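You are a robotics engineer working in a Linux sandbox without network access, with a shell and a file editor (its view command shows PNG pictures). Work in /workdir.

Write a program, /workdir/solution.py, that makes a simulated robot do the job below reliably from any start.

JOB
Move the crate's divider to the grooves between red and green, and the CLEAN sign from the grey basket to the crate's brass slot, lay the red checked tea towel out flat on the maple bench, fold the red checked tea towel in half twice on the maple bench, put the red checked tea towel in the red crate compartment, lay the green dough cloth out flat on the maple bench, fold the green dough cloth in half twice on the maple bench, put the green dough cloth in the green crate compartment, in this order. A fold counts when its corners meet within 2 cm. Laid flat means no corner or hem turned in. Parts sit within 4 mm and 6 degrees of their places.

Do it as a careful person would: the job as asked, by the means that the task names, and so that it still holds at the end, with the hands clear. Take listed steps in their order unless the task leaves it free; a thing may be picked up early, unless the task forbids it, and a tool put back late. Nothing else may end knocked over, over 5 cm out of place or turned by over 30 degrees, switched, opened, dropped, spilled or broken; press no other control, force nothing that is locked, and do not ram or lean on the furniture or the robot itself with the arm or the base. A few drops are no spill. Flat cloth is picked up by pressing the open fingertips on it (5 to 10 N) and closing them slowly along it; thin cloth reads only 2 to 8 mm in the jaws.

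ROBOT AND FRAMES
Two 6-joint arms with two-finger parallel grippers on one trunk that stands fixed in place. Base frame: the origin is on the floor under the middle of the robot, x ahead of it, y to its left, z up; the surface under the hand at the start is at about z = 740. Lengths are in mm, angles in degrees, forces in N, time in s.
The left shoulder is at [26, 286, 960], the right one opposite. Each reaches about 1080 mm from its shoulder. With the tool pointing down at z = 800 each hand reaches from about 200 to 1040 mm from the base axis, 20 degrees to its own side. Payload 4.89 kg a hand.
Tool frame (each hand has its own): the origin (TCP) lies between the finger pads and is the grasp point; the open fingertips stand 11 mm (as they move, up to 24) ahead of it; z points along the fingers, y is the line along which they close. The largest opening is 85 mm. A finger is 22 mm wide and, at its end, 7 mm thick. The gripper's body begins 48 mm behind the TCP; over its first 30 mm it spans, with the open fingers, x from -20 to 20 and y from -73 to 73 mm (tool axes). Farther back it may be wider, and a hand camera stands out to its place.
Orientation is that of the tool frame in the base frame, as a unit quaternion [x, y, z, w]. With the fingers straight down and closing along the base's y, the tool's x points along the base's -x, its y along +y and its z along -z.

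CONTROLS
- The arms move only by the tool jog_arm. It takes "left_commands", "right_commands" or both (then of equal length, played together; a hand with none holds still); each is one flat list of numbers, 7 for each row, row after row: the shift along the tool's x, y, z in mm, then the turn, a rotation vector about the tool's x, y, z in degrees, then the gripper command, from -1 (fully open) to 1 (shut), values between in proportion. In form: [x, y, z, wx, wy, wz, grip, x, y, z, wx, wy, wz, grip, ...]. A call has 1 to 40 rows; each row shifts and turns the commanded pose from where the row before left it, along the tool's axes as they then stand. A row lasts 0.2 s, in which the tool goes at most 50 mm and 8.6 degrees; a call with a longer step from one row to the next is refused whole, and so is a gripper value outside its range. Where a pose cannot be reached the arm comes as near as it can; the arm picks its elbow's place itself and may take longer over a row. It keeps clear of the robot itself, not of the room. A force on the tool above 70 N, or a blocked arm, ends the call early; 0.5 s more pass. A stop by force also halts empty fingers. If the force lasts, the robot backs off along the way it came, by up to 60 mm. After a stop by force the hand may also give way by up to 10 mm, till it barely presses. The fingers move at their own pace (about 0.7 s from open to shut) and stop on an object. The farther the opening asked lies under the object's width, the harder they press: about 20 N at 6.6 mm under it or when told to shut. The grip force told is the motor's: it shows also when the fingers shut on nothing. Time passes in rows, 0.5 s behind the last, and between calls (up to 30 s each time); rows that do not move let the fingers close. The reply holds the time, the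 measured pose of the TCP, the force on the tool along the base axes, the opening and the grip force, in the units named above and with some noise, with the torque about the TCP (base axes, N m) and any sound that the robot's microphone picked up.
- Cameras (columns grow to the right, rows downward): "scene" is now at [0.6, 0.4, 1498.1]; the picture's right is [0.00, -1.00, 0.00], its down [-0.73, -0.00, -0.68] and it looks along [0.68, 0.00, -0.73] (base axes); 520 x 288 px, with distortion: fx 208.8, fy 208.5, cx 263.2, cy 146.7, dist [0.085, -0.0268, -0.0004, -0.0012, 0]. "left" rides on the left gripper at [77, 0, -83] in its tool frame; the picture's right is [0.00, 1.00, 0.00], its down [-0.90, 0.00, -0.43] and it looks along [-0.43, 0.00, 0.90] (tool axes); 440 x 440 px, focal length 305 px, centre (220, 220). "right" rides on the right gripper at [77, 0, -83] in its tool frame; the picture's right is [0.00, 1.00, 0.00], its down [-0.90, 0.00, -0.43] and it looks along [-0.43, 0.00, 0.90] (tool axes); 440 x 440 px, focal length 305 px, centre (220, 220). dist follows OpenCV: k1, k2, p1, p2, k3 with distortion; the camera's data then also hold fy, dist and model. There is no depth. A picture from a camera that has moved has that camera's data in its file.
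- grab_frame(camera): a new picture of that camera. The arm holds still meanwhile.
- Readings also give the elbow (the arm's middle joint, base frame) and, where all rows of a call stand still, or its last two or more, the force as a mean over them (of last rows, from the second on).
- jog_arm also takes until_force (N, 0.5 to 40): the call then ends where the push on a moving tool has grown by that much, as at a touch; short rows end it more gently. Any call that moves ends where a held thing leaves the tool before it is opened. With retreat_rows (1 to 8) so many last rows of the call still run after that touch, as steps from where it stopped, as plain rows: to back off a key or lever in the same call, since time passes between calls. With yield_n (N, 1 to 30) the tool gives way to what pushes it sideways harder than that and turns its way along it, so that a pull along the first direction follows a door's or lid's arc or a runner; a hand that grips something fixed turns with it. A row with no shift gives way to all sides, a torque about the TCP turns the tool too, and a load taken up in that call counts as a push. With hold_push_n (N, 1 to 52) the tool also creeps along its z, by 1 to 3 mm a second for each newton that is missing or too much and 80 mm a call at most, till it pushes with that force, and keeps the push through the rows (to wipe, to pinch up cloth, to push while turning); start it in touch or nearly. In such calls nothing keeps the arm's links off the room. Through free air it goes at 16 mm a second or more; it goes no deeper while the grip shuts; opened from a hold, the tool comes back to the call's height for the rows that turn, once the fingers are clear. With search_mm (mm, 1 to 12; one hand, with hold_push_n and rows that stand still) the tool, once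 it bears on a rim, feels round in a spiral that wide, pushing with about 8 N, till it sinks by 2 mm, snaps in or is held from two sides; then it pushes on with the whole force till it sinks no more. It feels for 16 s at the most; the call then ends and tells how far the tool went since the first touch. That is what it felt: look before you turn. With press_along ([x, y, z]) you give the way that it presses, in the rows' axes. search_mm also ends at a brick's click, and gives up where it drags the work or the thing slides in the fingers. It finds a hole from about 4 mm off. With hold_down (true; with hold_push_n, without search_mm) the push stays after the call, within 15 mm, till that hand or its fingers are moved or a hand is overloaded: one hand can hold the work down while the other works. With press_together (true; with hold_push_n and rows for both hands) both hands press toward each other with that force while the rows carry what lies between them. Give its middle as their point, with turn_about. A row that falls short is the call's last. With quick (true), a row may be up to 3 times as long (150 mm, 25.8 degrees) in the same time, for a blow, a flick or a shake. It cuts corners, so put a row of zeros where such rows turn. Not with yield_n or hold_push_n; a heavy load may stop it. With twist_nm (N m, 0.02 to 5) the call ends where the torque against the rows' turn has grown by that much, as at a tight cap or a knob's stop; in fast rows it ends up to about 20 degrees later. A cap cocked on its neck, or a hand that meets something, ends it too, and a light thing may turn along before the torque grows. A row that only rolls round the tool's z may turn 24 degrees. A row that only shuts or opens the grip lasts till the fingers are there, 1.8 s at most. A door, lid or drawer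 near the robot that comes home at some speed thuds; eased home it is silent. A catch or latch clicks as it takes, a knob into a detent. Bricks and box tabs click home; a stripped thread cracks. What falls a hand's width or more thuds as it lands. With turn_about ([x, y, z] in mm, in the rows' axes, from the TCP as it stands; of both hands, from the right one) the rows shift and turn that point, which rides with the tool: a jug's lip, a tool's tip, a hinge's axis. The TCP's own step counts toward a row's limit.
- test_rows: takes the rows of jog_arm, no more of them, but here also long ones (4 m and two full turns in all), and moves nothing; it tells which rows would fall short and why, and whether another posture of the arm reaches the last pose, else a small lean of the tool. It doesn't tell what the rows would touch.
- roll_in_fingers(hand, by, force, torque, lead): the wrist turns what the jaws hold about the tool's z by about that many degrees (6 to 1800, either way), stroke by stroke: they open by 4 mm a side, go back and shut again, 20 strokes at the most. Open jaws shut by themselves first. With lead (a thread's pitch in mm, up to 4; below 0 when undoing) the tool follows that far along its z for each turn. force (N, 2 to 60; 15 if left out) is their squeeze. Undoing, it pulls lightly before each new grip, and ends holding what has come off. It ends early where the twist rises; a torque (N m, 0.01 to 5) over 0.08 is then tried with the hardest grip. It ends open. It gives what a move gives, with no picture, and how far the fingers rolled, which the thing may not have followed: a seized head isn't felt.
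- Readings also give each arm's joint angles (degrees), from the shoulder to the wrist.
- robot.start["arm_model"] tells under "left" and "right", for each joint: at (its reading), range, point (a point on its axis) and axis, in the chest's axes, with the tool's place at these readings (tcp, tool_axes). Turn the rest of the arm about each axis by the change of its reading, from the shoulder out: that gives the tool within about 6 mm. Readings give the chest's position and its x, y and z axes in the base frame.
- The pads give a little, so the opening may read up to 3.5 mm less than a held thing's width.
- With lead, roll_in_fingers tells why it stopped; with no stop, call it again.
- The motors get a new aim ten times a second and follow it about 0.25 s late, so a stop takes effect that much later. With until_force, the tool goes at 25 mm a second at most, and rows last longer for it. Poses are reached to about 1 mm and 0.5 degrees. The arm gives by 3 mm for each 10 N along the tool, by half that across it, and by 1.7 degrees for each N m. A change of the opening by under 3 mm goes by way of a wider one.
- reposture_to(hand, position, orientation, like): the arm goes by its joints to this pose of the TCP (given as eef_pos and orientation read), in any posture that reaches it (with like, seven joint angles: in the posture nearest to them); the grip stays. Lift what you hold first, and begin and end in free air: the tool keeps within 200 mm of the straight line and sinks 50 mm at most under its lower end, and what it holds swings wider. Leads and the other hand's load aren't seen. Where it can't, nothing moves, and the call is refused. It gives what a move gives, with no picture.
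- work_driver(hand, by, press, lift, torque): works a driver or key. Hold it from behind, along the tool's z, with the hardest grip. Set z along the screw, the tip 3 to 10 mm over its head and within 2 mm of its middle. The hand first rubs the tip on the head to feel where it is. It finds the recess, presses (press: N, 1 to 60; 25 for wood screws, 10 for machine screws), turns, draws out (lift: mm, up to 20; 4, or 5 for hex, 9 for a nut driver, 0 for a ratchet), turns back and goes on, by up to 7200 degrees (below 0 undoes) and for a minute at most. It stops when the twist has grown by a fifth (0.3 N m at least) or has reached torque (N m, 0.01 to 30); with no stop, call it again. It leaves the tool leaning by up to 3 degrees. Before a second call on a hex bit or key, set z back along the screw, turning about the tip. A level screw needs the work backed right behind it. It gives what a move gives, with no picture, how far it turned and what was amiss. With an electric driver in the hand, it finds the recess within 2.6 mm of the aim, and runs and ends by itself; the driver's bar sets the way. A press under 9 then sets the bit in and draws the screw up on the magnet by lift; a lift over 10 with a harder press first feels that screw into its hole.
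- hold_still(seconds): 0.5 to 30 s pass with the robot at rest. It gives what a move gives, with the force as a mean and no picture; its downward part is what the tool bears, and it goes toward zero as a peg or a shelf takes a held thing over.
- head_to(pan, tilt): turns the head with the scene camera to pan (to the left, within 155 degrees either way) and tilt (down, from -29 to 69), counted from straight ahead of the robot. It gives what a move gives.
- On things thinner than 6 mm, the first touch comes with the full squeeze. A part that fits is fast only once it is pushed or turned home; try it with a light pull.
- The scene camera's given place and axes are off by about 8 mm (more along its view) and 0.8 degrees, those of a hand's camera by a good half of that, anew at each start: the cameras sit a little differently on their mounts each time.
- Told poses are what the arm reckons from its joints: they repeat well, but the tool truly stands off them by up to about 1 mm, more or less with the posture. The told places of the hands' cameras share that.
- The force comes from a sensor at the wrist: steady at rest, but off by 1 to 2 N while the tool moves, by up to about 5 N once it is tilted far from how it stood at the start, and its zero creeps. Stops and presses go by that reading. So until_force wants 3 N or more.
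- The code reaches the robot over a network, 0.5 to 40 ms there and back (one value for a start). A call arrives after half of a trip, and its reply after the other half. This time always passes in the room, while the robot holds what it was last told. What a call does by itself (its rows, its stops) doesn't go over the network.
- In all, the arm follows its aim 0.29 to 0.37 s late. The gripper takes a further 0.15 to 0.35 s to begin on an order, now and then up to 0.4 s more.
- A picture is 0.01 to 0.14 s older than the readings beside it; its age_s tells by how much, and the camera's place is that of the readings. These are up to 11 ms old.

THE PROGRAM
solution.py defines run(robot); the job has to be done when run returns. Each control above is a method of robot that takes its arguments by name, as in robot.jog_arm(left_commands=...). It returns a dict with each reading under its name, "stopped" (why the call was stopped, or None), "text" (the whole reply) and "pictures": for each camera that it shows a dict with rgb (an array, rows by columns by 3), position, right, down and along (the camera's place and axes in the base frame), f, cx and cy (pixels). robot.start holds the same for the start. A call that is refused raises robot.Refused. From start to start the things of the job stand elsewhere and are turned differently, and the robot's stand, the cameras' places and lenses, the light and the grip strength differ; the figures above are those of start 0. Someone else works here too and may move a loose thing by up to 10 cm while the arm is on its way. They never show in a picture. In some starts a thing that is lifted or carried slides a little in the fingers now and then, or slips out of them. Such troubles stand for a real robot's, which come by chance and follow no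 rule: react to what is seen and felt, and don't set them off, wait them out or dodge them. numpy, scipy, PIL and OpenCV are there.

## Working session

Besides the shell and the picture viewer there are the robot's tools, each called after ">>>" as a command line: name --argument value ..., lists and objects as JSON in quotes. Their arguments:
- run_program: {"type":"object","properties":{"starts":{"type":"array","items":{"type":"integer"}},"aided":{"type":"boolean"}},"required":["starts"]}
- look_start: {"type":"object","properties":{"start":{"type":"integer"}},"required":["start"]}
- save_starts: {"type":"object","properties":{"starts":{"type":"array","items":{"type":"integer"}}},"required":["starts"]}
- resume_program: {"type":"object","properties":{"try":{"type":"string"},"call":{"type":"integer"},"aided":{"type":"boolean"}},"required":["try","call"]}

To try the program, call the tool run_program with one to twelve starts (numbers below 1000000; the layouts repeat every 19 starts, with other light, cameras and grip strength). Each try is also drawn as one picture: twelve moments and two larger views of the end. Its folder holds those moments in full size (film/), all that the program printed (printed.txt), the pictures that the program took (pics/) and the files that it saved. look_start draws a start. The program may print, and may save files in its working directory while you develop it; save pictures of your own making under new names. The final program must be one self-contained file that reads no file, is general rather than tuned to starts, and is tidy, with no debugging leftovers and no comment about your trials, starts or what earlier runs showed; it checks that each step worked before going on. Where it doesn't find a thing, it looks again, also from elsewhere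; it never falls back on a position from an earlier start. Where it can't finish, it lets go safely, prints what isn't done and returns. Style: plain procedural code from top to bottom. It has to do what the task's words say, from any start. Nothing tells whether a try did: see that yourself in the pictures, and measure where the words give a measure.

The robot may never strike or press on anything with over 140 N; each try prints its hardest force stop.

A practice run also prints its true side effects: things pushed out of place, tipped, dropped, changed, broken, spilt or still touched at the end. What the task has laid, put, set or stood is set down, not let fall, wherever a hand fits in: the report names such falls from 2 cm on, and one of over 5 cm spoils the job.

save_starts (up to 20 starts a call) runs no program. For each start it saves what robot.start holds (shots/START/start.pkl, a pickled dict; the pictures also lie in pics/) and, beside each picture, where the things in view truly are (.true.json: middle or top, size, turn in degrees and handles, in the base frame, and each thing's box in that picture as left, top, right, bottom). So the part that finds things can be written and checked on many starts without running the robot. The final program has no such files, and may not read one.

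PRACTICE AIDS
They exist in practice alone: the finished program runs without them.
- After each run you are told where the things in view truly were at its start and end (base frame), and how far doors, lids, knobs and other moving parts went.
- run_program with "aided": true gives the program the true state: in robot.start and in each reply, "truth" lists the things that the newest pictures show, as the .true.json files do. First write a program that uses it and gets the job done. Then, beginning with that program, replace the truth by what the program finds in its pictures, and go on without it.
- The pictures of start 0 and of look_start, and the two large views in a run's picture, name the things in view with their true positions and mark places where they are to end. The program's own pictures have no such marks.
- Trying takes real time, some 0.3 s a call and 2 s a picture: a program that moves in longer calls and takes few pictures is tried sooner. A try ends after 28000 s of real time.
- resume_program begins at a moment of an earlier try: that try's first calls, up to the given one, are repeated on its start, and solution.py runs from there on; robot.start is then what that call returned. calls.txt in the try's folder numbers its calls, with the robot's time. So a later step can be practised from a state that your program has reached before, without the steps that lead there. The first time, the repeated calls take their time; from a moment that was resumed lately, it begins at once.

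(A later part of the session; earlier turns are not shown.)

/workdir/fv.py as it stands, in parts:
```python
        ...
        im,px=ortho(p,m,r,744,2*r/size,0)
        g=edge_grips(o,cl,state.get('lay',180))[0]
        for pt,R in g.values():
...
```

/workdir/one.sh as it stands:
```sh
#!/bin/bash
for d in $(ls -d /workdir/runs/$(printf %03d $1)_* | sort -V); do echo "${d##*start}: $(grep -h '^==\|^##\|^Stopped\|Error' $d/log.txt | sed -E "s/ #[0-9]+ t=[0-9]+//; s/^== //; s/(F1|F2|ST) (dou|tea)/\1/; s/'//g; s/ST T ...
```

>>> run_program --starts '[316,320,322,329,330,109,111,112,113,115,123,116]' --aided true

```text
start 316: the program ran to its end; ended at 255 s after 100 calls; force stops 0; side effects: none; picture: runs/062_start316/film.png
truly, at the start (base frame, mm): linen crate middle [649.0, -293.0, 765.0], turned 174.0 degrees; crate divider middle [631.0, -459.0, 779.0], turned 174.0 degrees; clean sign middle [339.0, 385.0, 781.0], turned -89.0 degrees; red checked tea towel middle [620.0, 389.0, 759.0], its own corners [[717.0, 498.0, 746.0], [522.0, 498.0, 768.0], [551.0, 280.0, 747.0], [709.0, 283.0, 749.0]], 32% lying open; maple bench top [710.0, 90.0, 740.0], turned 90.0 degrees; red crate compartment top [639.0, -391.0, 746.0], turned 174.0 degrees; green dough cloth middle [448.0, 388.0, 758.0], its own corners [[524.0, 471.0, 767.0], [353.0, 481.0, 753.0], [357.0, 287.0, 745.0], [543.0, 293.0, 745.0]], 46% lying open; green crate compartment top [659.0, -194.0, 746.0], turned 174.0 degrees; grey wash basket middle [532.0, 388.0, 767.0], turned -89.0 degrees
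truly, at the end (base frame, mm): linen crate middle [578.0, -441.0, 765.0], turned 91.0 degrees; crate divider middle [410.0, -445.0, 779.0], turned 91.0 degrees; clean sign middle [359.0, 376.0, 781.0], turned -89.0 degrees; red checked tea towel middle [493.0, -9.0, 745.0], its own corners [[564.0, -115.0, 741.0], [551.0, -116.0, 742.0], [549.0, -110.0, 741.0], [561.0, -107.0, 750.0]], 26% lying open; maple bench top [710.0, 90.0, 740.0], turned 90.0 degrees; red crate compartment top [479.0, -444.0, 746.0], turned 91.0 degrees; green dough cloth middle [470.0, 379.0, 758.0], its own corners [[562.0, 466.0, 745.0], [373.0, 472.0, 753.0], [378.0, 278.0, 745.0], [575.0, 284.0, 745.0]], 49% lying open; green crate compartment top [677.0, -439.0, 746.0], turned 91.0 degrees; grey wash basket middle [552.0, 379.0, 767.0], turned -89.0 degrees

start 320: the program ran to its end; ended at 259 s after 108 calls; force stops 0; side effects: none; picture: runs/062_start320/film.png
truly, at the start (base frame, mm): linen crate middle [502.0, -292.0, 765.0], turned -90.0 degrees; crate divider middle [670.0, -292.0, 779.0], turned -90.0 degrees; clean sign middle [331.0, 221.0, 781.0], turned -84.0 degrees; red checked tea towel middle [610.0, 250.0, 759.0], its own corners [[698.0, 368.0, 746.0], [502.0, 350.0, 768.0], [551.0, 135.0, 747.0], [708.0, 153.0, 749.0]], 32% lying open; maple bench top [710.0, -10.0, 740.0], turned 90.0 degrees; red crate compartment top [601.0, -292.0, 746.0], turned -90.0 degrees; green dough cloth middle [439.0, 233.0, 758.0], its own corners [[508.0, 323.0, 767.0], [336.0, 318.0, 753.0], [358.0, 125.0, 745.0], [542.0, 147.0, 745.0]], 47% lying open; green crate compartment top [403.0, -292.0, 746.0], turned -90.0 degrees; grey wash basket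 middle [523.0, 241.0, 767.0], turned -84.0 degrees
truly, at the end (base frame, mm): linen crate middle [587.0, -439.0, 765.0], turned -90.0 degrees; crate divider middle [755.0, -439.0, 779.0], turned -90.0 degrees; clean sign middle [361.0, 378.0, 781.0], turned -90.0 degrees; red checked tea towel middle [495.0, -18.0, 745.0], its own corners [[567.0, -130.0, 743.0], [565.0, -115.0, 743.0], [564.0, -112.0, 741.0], [562.0, -122.0, 748.0]], 26% lying open; maple bench top [710.0, -10.0, 740.0], turned 90.0 degrees; red crate compartment top [686.0, -439.0, 746.0], turned -90.0 degrees; green dough cloth middle [473.0, 380.0, 758.0], its own corners [[573.0, 463.0, 745.0], [375.0, 475.0, 753.0], [378.0, 280.0, 745.0], [576.0, 286.0, 745.0]], 50% lying open; green crate compartment top [488.0, -438.0, 746.0], turned -90.0 degrees; grey wash basket middle [554.0, 380.0, 767.0], turned -90.0 degrees

start 322: the program ran to its end; ended at 303 s after 117 calls; force stops 0; side effects: none; picture: runs/062_start322/film.png
truly, at the start (base frame, mm): linen crate middle [765.0, -360.0, 765.0], turned -51.0 degrees; crate divider middle [896.0, -255.0, 779.0], turned -51.0 degrees; clean sign middle [489.0, 286.0, 781.0], turned -88.0 degrees; red checked tea towel middle [770.0, 296.0, 759.0], its own corners [[865.0, 408.0, 746.0], [669.0, 403.0, 768.0], [703.0, 185.0, 747.0], [861.0, 192.0, 749.0]], 32% lying open; maple bench top [860.0, 40.0, 740.0], turned 90.0 degrees; red crate compartment top [842.0, -298.0, 746.0], turned -51.0 degrees; green dough cloth middle [598.0, 291.0, 758.0], its own corners [[672.0, 376.0, 766.0], [500.0, 382.0, 753.0], [509.0, 189.0, 745.0], [694.0, 198.0, 745.0]], 46% lying open; green crate compartment top [687.0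, -422.0, 746.0], turned -51.0 degrees; grey wash basket middle [681.0, 293.0, 767.0], turned -88.0 degrees
truly, at the end (base frame, mm): linen crate middle [710.0, -461.0, 765.0], turned -88.0 degrees; clean sign middle [489.0, 286.0, 781.0], turned -88.0 degrees; red checked tea towel middle [700.0, -80.0, 742.0], its own corners [[491.0, 73.0, 741.0], [489.0, -221.0, 741.0], [904.0, -231.0, 742.0], [847.0, 40.0, 741.0]], 98% lying open; maple bench top [860.0, 40.0, 740.0], turned 90.0 degrees; green dough cloth middle [599.0, 291.0, 758.0], its own corners [[691.0, 379.0, 745.0], [500.0, 382.0, 753.0], [509.0, 189.0, 745.0], [707.0, 200.0, 745.0]], 48% lying open; grey wash basket middle [681.0, 293.0, 767.0], turned -88.0 degrees

start 329: the program ran to its end; ended at 228 s after 97 calls; force stops 0; side effects: none; picture: runs/062_start329/film.png
truly, at the start (base frame, mm): linen crate middle [594.0, -353.0, 765.0], turned 48.0 degrees; crate divider middle [470.0, -240.0, 779.0], turned 48.0 degrees; clean sign middle [336.0, 366.0, 781.0], turned -89.0 degrees; red checked tea towel middle [617.0, 372.0, 759.0], its own corners [[713.0, 483.0, 746.0], [518.0, 481.0, 768.0], [549.0, 262.0, 747.0], [707.0, 267.0, 749.0]], 32% lying open; maple bench top [710.0, 90.0, 740.0], turned 90.0 degrees; red crate compartment top [521.0, -287.0, 746.0], turned 48.0 degrees; green dough cloth middle [445.0, 369.0, 758.0], its own corners [[519.0, 453.0, 768.0], [349.0, 462.0, 753.0], [355.0, 268.0, 745.0], [540.0, 275.0, 745.0]], 46% lying open; green crate compartment top [668.0, -420.0, 746.0], turned 48.0 degrees; grey wash basket middle [529.0, 370.0, 767.0], turned -89.0 degrees
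truly, at the end (base frame, mm): linen crate middle [569.0, -440.0, 765.0], turned 89.0 degrees; crate divider middle [401.0, -436.0, 779.0], turned 89.0 degrees; clean sign middle [358.0, 377.0, 781.0], turned -89.0 degrees; red checked tea towel middle [496.0, -13.0, 745.0], its own corners [[570.0, -117.0, 741.0], [554.0, -123.0, 743.0], [553.0, -118.0, 741.0], [566.0, -109.0, 748.0]], 27% lying open; maple bench top [710.0, 90.0, 740.0], turned 90.0 degrees; red crate compartment top [470.0, -438.0, 746.0], turned 89.0 degrees; green dough cloth middle [469.0, 379.0, 758.0], its own corners [[567.0, 462.0, 745.0], [371.0, 473.0, 753.0], [375.0, 279.0, 745.0], [573.0, 286.0, 745.0]], 48% lying open; green crate compartment top [668.0, -443.0, 746.0], turned 89.0 degrees; grey wash basket middle [551.0, 379.0, 767.0], turned -89.0 degrees

start 330: the program ran to its end; ended at 250 s after 102 calls; force stops 0; side effects: none; picture: runs/062_start330/film.png
truly, at the start (base frame, mm): linen crate middle [923.0, -213.0, 765.0], turned 121.0 degrees; crate divider middle [780.0, -300.0, 779.0], turned 121.0 degrees; clean sign middle [485.0, 515.0, 781.0], turned -100.0 degrees; red checked tea towel middle [762.0, 464.0, 759.0], its own corners [[879.0, 553.0, 746.0], [687.0, 591.0, 768.0], [672.0, 371.0, 747.0], [828.0, 343.0, 749.0]], 33% lying open; maple bench top [860.0, 140.0, 740.0], turned 90.0 degrees; red crate compartment top [839.0, -264.0, 746.0], turned 121.0 degrees; green dough cloth middle [593.0, 497.0, 758.0], its own corners [[684.0, 564.0, 766.0], [517.0, 607.0, 753.0], [484.0, 416.0, 745.0], [667.0, 385.0, 745.0]], 46% lying open; green crate compartment top [1008.0, -162.0, 746.0], turned 121.0 degrees; grey wash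 basket middle [675.0, 480.0, 767.0], turned -100.0 degrees
truly, at the end (base frame, mm): linen crate middle [681.0, -408.0, 765.0], turned 91.0 degrees; crate divider middle [513.0, -413.0, 779.0], turned 91.0 degrees; clean sign middle [458.0, 325.0, 781.0], turned -90.0 degrees; red checked tea towel middle [642.0, -27.0, 745.0], its own corners [[715.0, -135.0, 743.0], [710.0, -127.0, 742.0], [711.0, -123.0, 741.0], [711.0, -129.0, 750.0]], 26% lying open; maple bench top [860.0, 140.0, 740.0], turned 90.0 degrees; red crate compartment top [582.0, -411.0, 746.0], turned 91.0 degrees; green dough cloth middle [569.0, 325.0, 758.0], its own corners [[670.0, 407.0, 745.0], [473.0, 421.0, 753.0], [474.0, 226.0, 745.0], [672.0, 229.0, 745.0]], 50% lying open; grey wash basket middle [651.0, 325.0, 767.0], turned -90.0 degrees

start 109: the program ran to its end; ended at 248 s after 104 calls; force stops 0; side effects: none; picture: runs/062_start109/film.png
truly, at the start (base frame, mm): linen crate middle [710.0, -444.0, 765.0], turned 124.0 degrees; crate divider middle [572.0, -538.0, 779.0], turned 124.0 degrees; clean sign middle [434.0, 292.0, 781.0], turned -84.0 degrees; red checked tea towel middle [714.0, 320.0, 759.0], its own corners [[801.0, 438.0, 746.0], [606.0, 421.0, 768.0], [654.0, 205.0, 747.0], [811.0, 223.0, 749.0]], 33% lying open; maple bench top [810.0, -10.0, 740.0], turned 90.0 degrees; red crate compartment top [629.0, -499.0, 746.0], turned 124.0 degrees; green dough cloth middle [542.0, 304.0, 758.0], its own corners [[610.0, 394.0, 767.0], [439.0, 389.0, 753.0], [460.0, 196.0, 745.0], [645.0, 218.0, 745.0]], 46% lying open; green crate compartment top [792.0, -388.0, 746.0], turned 124.0 degrees; grey wash basket middle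 [626.0, 311.0, 767.0], turned -84.0 degrees
truly, at the end (base frame, mm): linen crate middle [634.0, -441.0, 765.0], turned 92.0 degrees; crate divider middle [467.0, -448.0, 779.0], turned 92.0 degrees; clean sign middle [411.0, 350.0, 781.0], turned -90.0 degrees; red checked tea towel middle [591.0, -28.0, 744.0], its own corners [[665.0, -132.0, 743.0], [655.0, -136.0, 743.0], [654.0, -126.0, 741.0], [662.0, -124.0, 747.0]], 27% lying open; maple bench top [810.0, -10.0, 740.0], turned 90.0 degrees; green dough cloth middle [522.0, 350.0, 758.0], its own corners [[615.0, 436.0, 745.0], [426.0, 446.0, 753.0], [427.0, 252.0, 745.0], [625.0, 253.0, 745.0]], 48% lying open; grey wash basket middle [604.0, 349.0, 767.0], turned -90.0 degrees

start 111: the program ran to its end; ended at 285 s after 98 calls; force stops 0; side effects: none; picture: runs/062_start111/film.png
truly, at the start (base frame, mm): linen crate middle [502.0, -292.0, 765.0], turned -90.0 degrees; crate divider middle [670.0, -292.0, 779.0], turned -90.0 degrees; clean sign middle [331.0, 221.0, 781.0], turned -84.0 degrees; red checked tea towel middle [610.0, 250.0, 759.0], its own corners [[698.0, 368.0, 746.0], [503.0, 350.0, 768.0], [551.0, 135.0, 747.0], [708.0, 152.0, 749.0]], 32% lying open; maple bench top [710.0, -10.0, 740.0], turned 90.0 degrees; red crate compartment top [601.0, -292.0, 746.0], turned -90.0 degrees; green dough cloth middle [439.0, 233.0, 758.0], its own corners [[508.0, 323.0, 767.0], [336.0, 318.0, 753.0], [358.0, 125.0, 745.0], [542.0, 147.0, 745.0]], 47% lying open; green crate compartment top [403.0, -292.0, 746.0], turned -90.0 degrees; grey wash basket middle [523.0, 241.0, 767.0], turned -84.0 degrees
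truly, at the end (base frame, mm): linen crate middle [583.0, -441.0, 765.0], turned -90.0 degrees; crate divider middle [751.0, -441.0, 779.0], turned -90.0 degrees; clean sign middle [362.0, 380.0, 781.0], turned -90.0 degrees; red checked tea towel middle [564.0, 0.0, 742.0], its own corners [[420.0, -220.0, 741.0], [684.0, -175.0, 769.0], [704.0, 212.0, 741.0], [410.0, 198.0, 745.0]], 100% lying open; maple bench top [710.0, -10.0, 740.0], turned 90.0 degrees; green dough cloth middle [473.0, 381.0, 758.0], its own corners [[567.0, 466.0, 745.0], [377.0, 476.0, 753.0], [379.0, 282.0, 745.0], [576.0, 286.0, 745.0]], 50% lying open; grey wash basket middle [555.0, 380.0, 767.0], turned -90.0 degrees

start 112: the program ran to its end; ended at 344 s after 129 calls; force stops 0; side effects: none; picture: runs/062_start112/film.png
truly, at the start (base frame, mm): linen crate middle [724.0, -281.0, 765.0], turned 57.0 degrees; crate divider middle [583.0, -190.0, 779.0], turned 57.0 degrees; clean sign middle [426.0, 359.0, 781.0], turned -93.0 degrees; red checked tea towel middle [707.0, 343.0, 759.0], its own corners [[812.0, 446.0, 746.0], [617.0, 459.0, 768.0], [630.0, 239.0, 747.0], [788.0, 232.0, 749.0]], 32% lying open; maple bench top [810.0, 90.0, 740.0], turned 90.0 degrees; red crate compartment top [641.0, -227.0, 746.0], turned 57.0 degrees; green dough cloth middle [535.0, 354.0, 758.0], its own corners [[617.0, 432.0, 766.0], [447.0, 454.0, 753.0], [438.0, 260.0, 745.0], [623.0, 253.0, 745.0]], 46% lying open; green crate compartment top [808.0, -335.0, 746.0], turned 57.0 degrees; grey wash basket middle [619.0, 348.0, 767.0], turned -93.0 degrees
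truly, at the end (base frame, mm): linen crate middle [638.0, -440.0, 765.0], turned 90.0 degrees; crate divider middle [471.0, -442.0, 779.0], turned 90.0 degrees; clean sign middle [426.0, 359.0, 781.0], turned -93.0 degrees; red checked tea towel middle [598.0, -49.0, 745.0], its own corners [[669.0, -146.0, 742.0], [670.0, -139.0, 748.0], [671.0, -146.0, 749.0], [674.0, -149.0, 744.0]], 26% lying open; maple bench top [810.0, 90.0, 740.0], turned 90.0 degrees; green dough cloth middle [538.0, 353.0, 758.0], its own corners [[642.0, 431.0, 745.0], [447.0, 454.0, 753.0], [438.0, 260.0, 745.0], [635.0, 252.0, 745.0]], 48% lying open; grey wash basket middle [619.0, 348.0, 767.0], turned -93.0 degrees

start 113: the program ran to its end; ended at 271 s after 110 calls; force stops 0; side effects: none; picture: runs/062_start113/film.png
truly, at the start (base frame, mm): linen crate middle [765.0, -360.0, 765.0], turned -51.0 degrees; crate divider middle [896.0, -255.0, 779.0], turned -51.0 degrees; clean sign middle [489.0, 286.0, 781.0], turned -88.0 degrees; red checked tea towel middle [770.0, 296.0, 759.0], its own corners [[865.0, 408.0, 746.0], [669.0, 403.0, 768.0], [703.0, 185.0, 747.0], [861.0, 192.0, 749.0]], 32% lying open; maple bench top [860.0, 40.0, 740.0], turned 90.0 degrees; red crate compartment top [842.0, -298.0, 746.0], turned -51.0 degrees; green dough cloth middle [598.0, 291.0, 758.0], its own corners [[672.0, 376.0, 766.0], [500.0, 382.0, 753.0], [509.0, 189.0, 745.0], [694.0, 198.0, 745.0]], 46% lying open; green crate compartment top [687.0, -422.0, 746.0], turned -51.0 degrees; grey wash basket middle [681.0, 293.0, 767.0], turned -88.0 degrees
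truly, at the end (base frame, mm): linen crate middle [700.0, -452.0, 765.0], turned -94.0 degrees; crate divider middle [868.0, -461.0, 779.0], turned -94.0 degrees; clean sign middle [469.0, 301.0, 781.0], turned -90.0 degrees; red checked tea towel middle [642.0, -61.0, 745.0], its own corners [[713.0, -166.0, 747.0], [710.0, -159.0, 742.0], [711.0, -157.0, 741.0], [711.0, -161.0, 748.0]], 26% lying open; maple bench top [860.0, 40.0, 740.0], turned 90.0 degrees; green dough cloth middle [580.0, 301.0, 758.0], its own corners [[678.0, 385.0, 745.0], [485.0, 397.0, 753.0], [485.0, 203.0, 745.0], [683.0, 206.0, 745.0]], 49% lying open; green crate compartment top [601.0, -445.0, 746.0], turned -94.0 degrees; grey wash basket middle [662.0, 300.0, 767.0], turned -90.0 degrees

start 115: the program ran to its end; ended at 245 s after 104 calls; force stops 0; side effects: none; picture: runs/062_start115/film.png
truly, at the start (base frame, mm): linen crate middle [664.0, -253.0, 765.0], turned -59.0 degrees; crate divider middle [808.0, -167.0, 779.0], turned -59.0 degrees; clean sign middle [430.0, 476.0, 781.0], turned -89.0 degrees; red checked tea towel middle [711.0, 479.0, 759.0], its own corners [[809.0, 588.0, 746.0], [613.0, 588.0, 768.0], [642.0, 370.0, 747.0], [799.0, 373.0, 749.0]], 32% lying open; maple bench top [810.0, 190.0, 740.0], turned 90.0 degrees; red crate compartment top [748.0, -203.0, 746.0], turned -59.0 degrees; green dough cloth middle [539.0, 478.0, 758.0], its own corners [[616.0, 561.0, 767.0], [444.0, 572.0, 753.0], [448.0, 378.0, 745.0], [633.0, 383.0, 745.0]], 47% lying open; green crate compartment top [578.0, -304.0, 746.0], turned -59.0 degrees; grey wash basket middle [623.0, 478.0, 767.0], turned -89.0 degrees
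truly, at the end (base frame, mm): linen crate middle [643.0, -354.0, 765.0], turned -89.0 degrees; crate divider middle [810.0, -349.0, 779.0], turned -89.0 degrees; clean sign middle [408.0, 381.0, 781.0], turned -90.0 degrees; red checked tea towel middle [595.0, 29.0, 745.0], its own corners [[668.0, -78.0, 744.0], [661.0, -72.0, 743.0], [660.0, -69.0, 741.0], [665.0, -70.0, 747.0]], 27% lying open; maple bench top [810.0, 190.0, 740.0], turned 90.0 degrees; red crate compartment top [741.0, -352.0, 746.0], turned -89.0 degrees; green dough cloth middle [519.0, 381.0, 757.0], its own corners [[616.0, 468.0, 745.0], [424.0, 477.0, 753.0], [425.0, 282.0, 745.0], [622.0, 285.0, 745.0]], 50% lying open; green crate compartment top [543.0, -356.0, 746.0], turned -89.0 degrees; grey wash basket middle [601.0, 380.0, 767.0], turned -90.0 degrees

start 123: the program ran to its end; ended at 303 s after 118 calls; force stops 0; side effects: none; picture: runs/062_start123/film.png
truly, at the start (base frame, mm): linen crate middle [706.0, -254.0, 765.0], turned 87.0 degrees; crate divider middle [538.0, -246.0, 779.0], turned 87.0 degrees; clean sign middle [490.0, 505.0, 781.0], turned -95.0 degrees; red checked tea towel middle [770.0, 482.0, 759.0], its own corners [[877.0, 582.0, 746.0], [682.0, 600.0, 768.0], [691.0, 380.0, 747.0], [848.0, 369.0, 749.0]], 32% lying open; maple bench top [860.0, 190.0, 740.0], turned 90.0 degrees; red crate compartment top [607.0, -249.0, 746.0], turned 87.0 degrees; green dough cloth middle [598.0, 497.0, 758.0], its own corners [[682.0, 573.0, 766.0], [512.0, 599.0, 753.0], [498.0, 405.0, 745.0], [684.0, 394.0, 745.0]], 46% lying open; green crate compartment top [805.0, -258.0, 746.0], turned 87.0 degrees; grey wash basket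 middle [682.0, 489.0, 767.0], turned -95.0 degrees
truly, at the end (base frame, mm): linen crate middle [690.0, -356.0, 765.0], turned 90.0 degrees; crate divider middle [523.0, -356.0, 779.0], turned 90.0 degrees; clean sign middle [471.0, 376.0, 781.0], turned -90.0 degrees; red checked tea towel middle [642.0, 24.0, 745.0], its own corners [[714.0, -83.0, 744.0], [710.0, -76.0, 743.0], [710.0, -69.0, 741.0], [710.0, -78.0, 748.0]], 26% lying open; maple bench top [860.0, 190.0, 740.0], turned 90.0 degrees; green dough cloth middle [581.0, 377.0, 757.0], its own corners [[676.0, 466.0, 745.0], [486.0, 472.0, 754.0], [487.0, 277.0, 745.0], [685.0, 282.0, 745.0]], 50% lying open; grey wash basket middle [664.0, 375.0, 767.0], turned -90.0 degrees

start 116: the program ran to its end; ended at 264 s after 103 calls; force stops 0; side effects: none; picture: runs/062_start116/film.png
truly, at the start (base frame, mm): linen crate middle [693.0, -387.0, 765.0], turned -163.0 degrees; crate divider middle [741.0, -548.0, 779.0], turned -163.0 degrees; clean sign middle [432.0, 245.0, 781.0], turned -87.0 degrees; red checked tea towel middle [713.0, 261.0, 759.0], its own corners [[805.0, 376.0, 746.0], [610.0, 366.0, 768.0], [649.0, 149.0, 747.0], [806.0, 160.0, 749.0]], 32% lying open; maple bench top [810.0, -10.0, 740.0], turned 90.0 degrees; red crate compartment top [721.0, -481.0, 746.0], turned -163.0 degrees; green dough cloth middle [541.0, 252.0, 758.0], its own corners [[613.0, 339.0, 767.0], [441.0, 341.0, 753.0], [455.0, 148.0, 745.0], [640.0, 162.0, 745.0]], 46% lying open; green crate compartment top [665.0, -292.0, 746.0], turned -163.0 degrees; grey wash basket middle [625.0, 256.0, 767.0], turned -87.0 degrees
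truly, at the end (base frame, mm): linen crate middle [641.0, -440.0, 765.0], turned -91.0 degrees; clean sign middle [411.0, 348.0, 781.0], turned -90.0 degrees; red checked tea towel middle [592.0, -27.0, 745.0], its own corners [[663.0, -129.0, 741.0], [651.0, -135.0, 743.0], [650.0, -128.0, 741.0], [660.0, -126.0, 750.0]], 26% lying open; maple bench top [810.0, -10.0, 740.0], turned 90.0 degrees; green dough cloth middle [522.0, 349.0, 758.0], its own corners [[621.0, 432.0, 745.0], [426.0, 444.0, 753.0], [428.0, 250.0, 745.0], [625.0, 255.0, 745.0]], 48% lying open; grey wash basket middle [604.0, 349.0, 767.0], turned -90.0 degrees
```

```bash
cd /workdir; ./one.sh 62
```

```text
109: far 351|flat tea 70/51 84/19<81:153 100/8<-92:381|F1 298 210 301 210 f(-1,12,-7) n(0,8,0)|F2 153 211 148 219 f(-1,10,-2) n(-3,8,4) tb(9,3,3) S 14|
111: far 419|TOO MANY 78/31 78/27<84:151 98/36<-92:378 87/19<-2:372 99/28<-178:376 100/29<-177:382|## CRASH Traceback (most recent call last):|    if len(D.get(lays,[]))>n: print(== TOO MANY,*D[lays]); raise RuntimeError(cap)|RuntimeError: cap|
112: far 384|flat tea 75/37 87/28<85:182 99/17<-2:242 98/14<177:263 100/7<-85:374|F1 301 207 300 209 f(-6,2,-3) n(-5,7,0)|F2 149 212 146 216 f(-5,3,-2) n(-1,7,-1) tb(-1,5,6) S 11|
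113: far 318|flat tea 66/50 79/35<83:162 100/11<87:369|F1 298 208 301 207 f(3,3,-1) n(-4,3,-1)|F2 153 217 144 220 f(1,2,-1) n(-2,5,1) tb(2,-6,6) S 11|
115: far 358|flat tea 67/47 90/22<84:166 100/12<-91:368|F1 295 208 303 210 f(1,4,-6) n(-4,8,-1)|F2 153 214 142 220 f(-1,3,-2) n(-3,8,3) tb(6,-4,4) S 12|
116: far 417|flat tea 80/43 99/15<85:178 100/8<-88:380|F1 297 207 298 208 f(-1,6,-2) n(0,6,-3)|F2 151 209 147 221 f(-1,7,-2) n(-3,3,9) tb(11,4,4) S 15|
123: far 399|flat tea 78/30 84/31<82:156 96/19<177:242 100/11<-88:375|F1 300 211 297 208 f(-2,8,-3) n(0,4,-4)|F2 151 217 144 219 f(0,7,-2) n(-4,5,4) tb(2,-8,4) S 15|
316: far 417|flat tea 79/29 82/34<82:160 100/7<-92:372|F1 298 210 300 210 f(-3,7,0) n(0,9,-4)|F2 154 210 144 222 f(-2,6,-1) n(-3,8,9) tb(12,2,4) S 16|
320: far 301|flat tea 70/43 87/23<83:181 100/7<-90:378|F1 297 207 300 208 f(2,4,-1) n(1,7,-1)|F2 153 223 142 219 f(-1,3,-2) n(-5,8,5) tb(0,-12,4) S 18|
322: far 377|nohold pinch lay_flat [0.0, 0.0] 26|nohold pinch lay_flat [0.0, 0.0] 26|TOO MANY 77/38 87/27<85:177 84/20<-12:251 86/18<-2:257x 90/16<-177:261 98/14<4:259|## CRASH Traceback (most recent call last):|    if len(D.get(lays,[]))>n: print(== TOO MANY,*D[lays]); raise RuntimeError(cap)|RuntimeError: cap|
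329: far 353|flat tea 72/35 79/18<82:140 100/8<-93:378|F1 300 207 301 210 f(-2,4,-5) n(0,8,-1)|F2 156 211 148 221 f(-1,5,-2) n(-4,8,7) tb(14,8,2) S 19|
330: far 374|flat tea 71/48 90/23<83:154 100/8<-89:375|F1 298 210 300 210 f(3,4,-2) n(1,6,-4)|F2 151 219 142 222 f(1,4,-1) n(-4,6,7) tb(2,-7,5) S 13|
```

```bash
cd /workdir; sed -i "s/edge_grips(o,cl,state.get('lay',180))/edge_grips(o,cl)/" fv.py; python3 fv.py tea "[0]" 6 250 62 && cp v/m.png v/a.png && python3 fv.py tea "[1,2,3,4,5,6]" 6 250 62,111,322 && python3 -c "
import cv2,numpy as np; cv2.imwrite('v/m.png',np.vstack([cv2.imread('v/a.png'),cv2.imread('v/m.png')]))"
```

```text
(no output)
```

View /workdir/v/m.png

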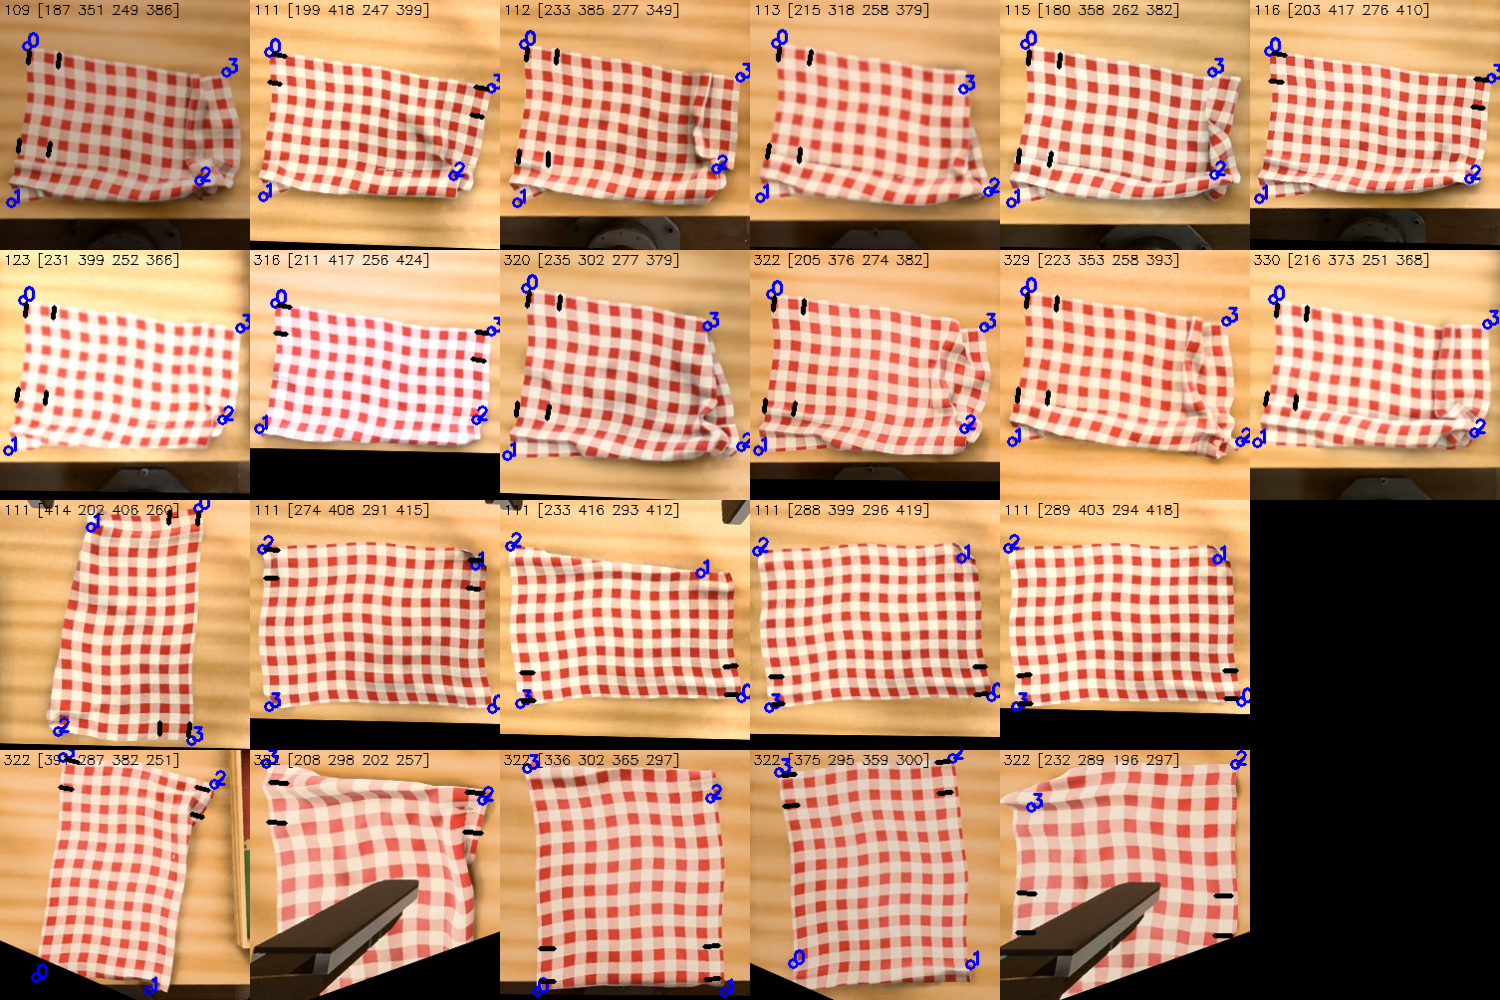

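```bash
cd /workdir && wc -l src/*.py
```

```text
  233 src/a_motion.py
   76 src/b_vision.py
  234 src/c_find.py
   71 src/d_crate.py
  165 src/d_fallen.py
  181 src/d_plates.py
  124 src/e_see.py
  111 src/f_cloth.py
  137 src/g_flat.py
  219 src/h_fold.py
   50 src/i_main.py
 1601 total
```

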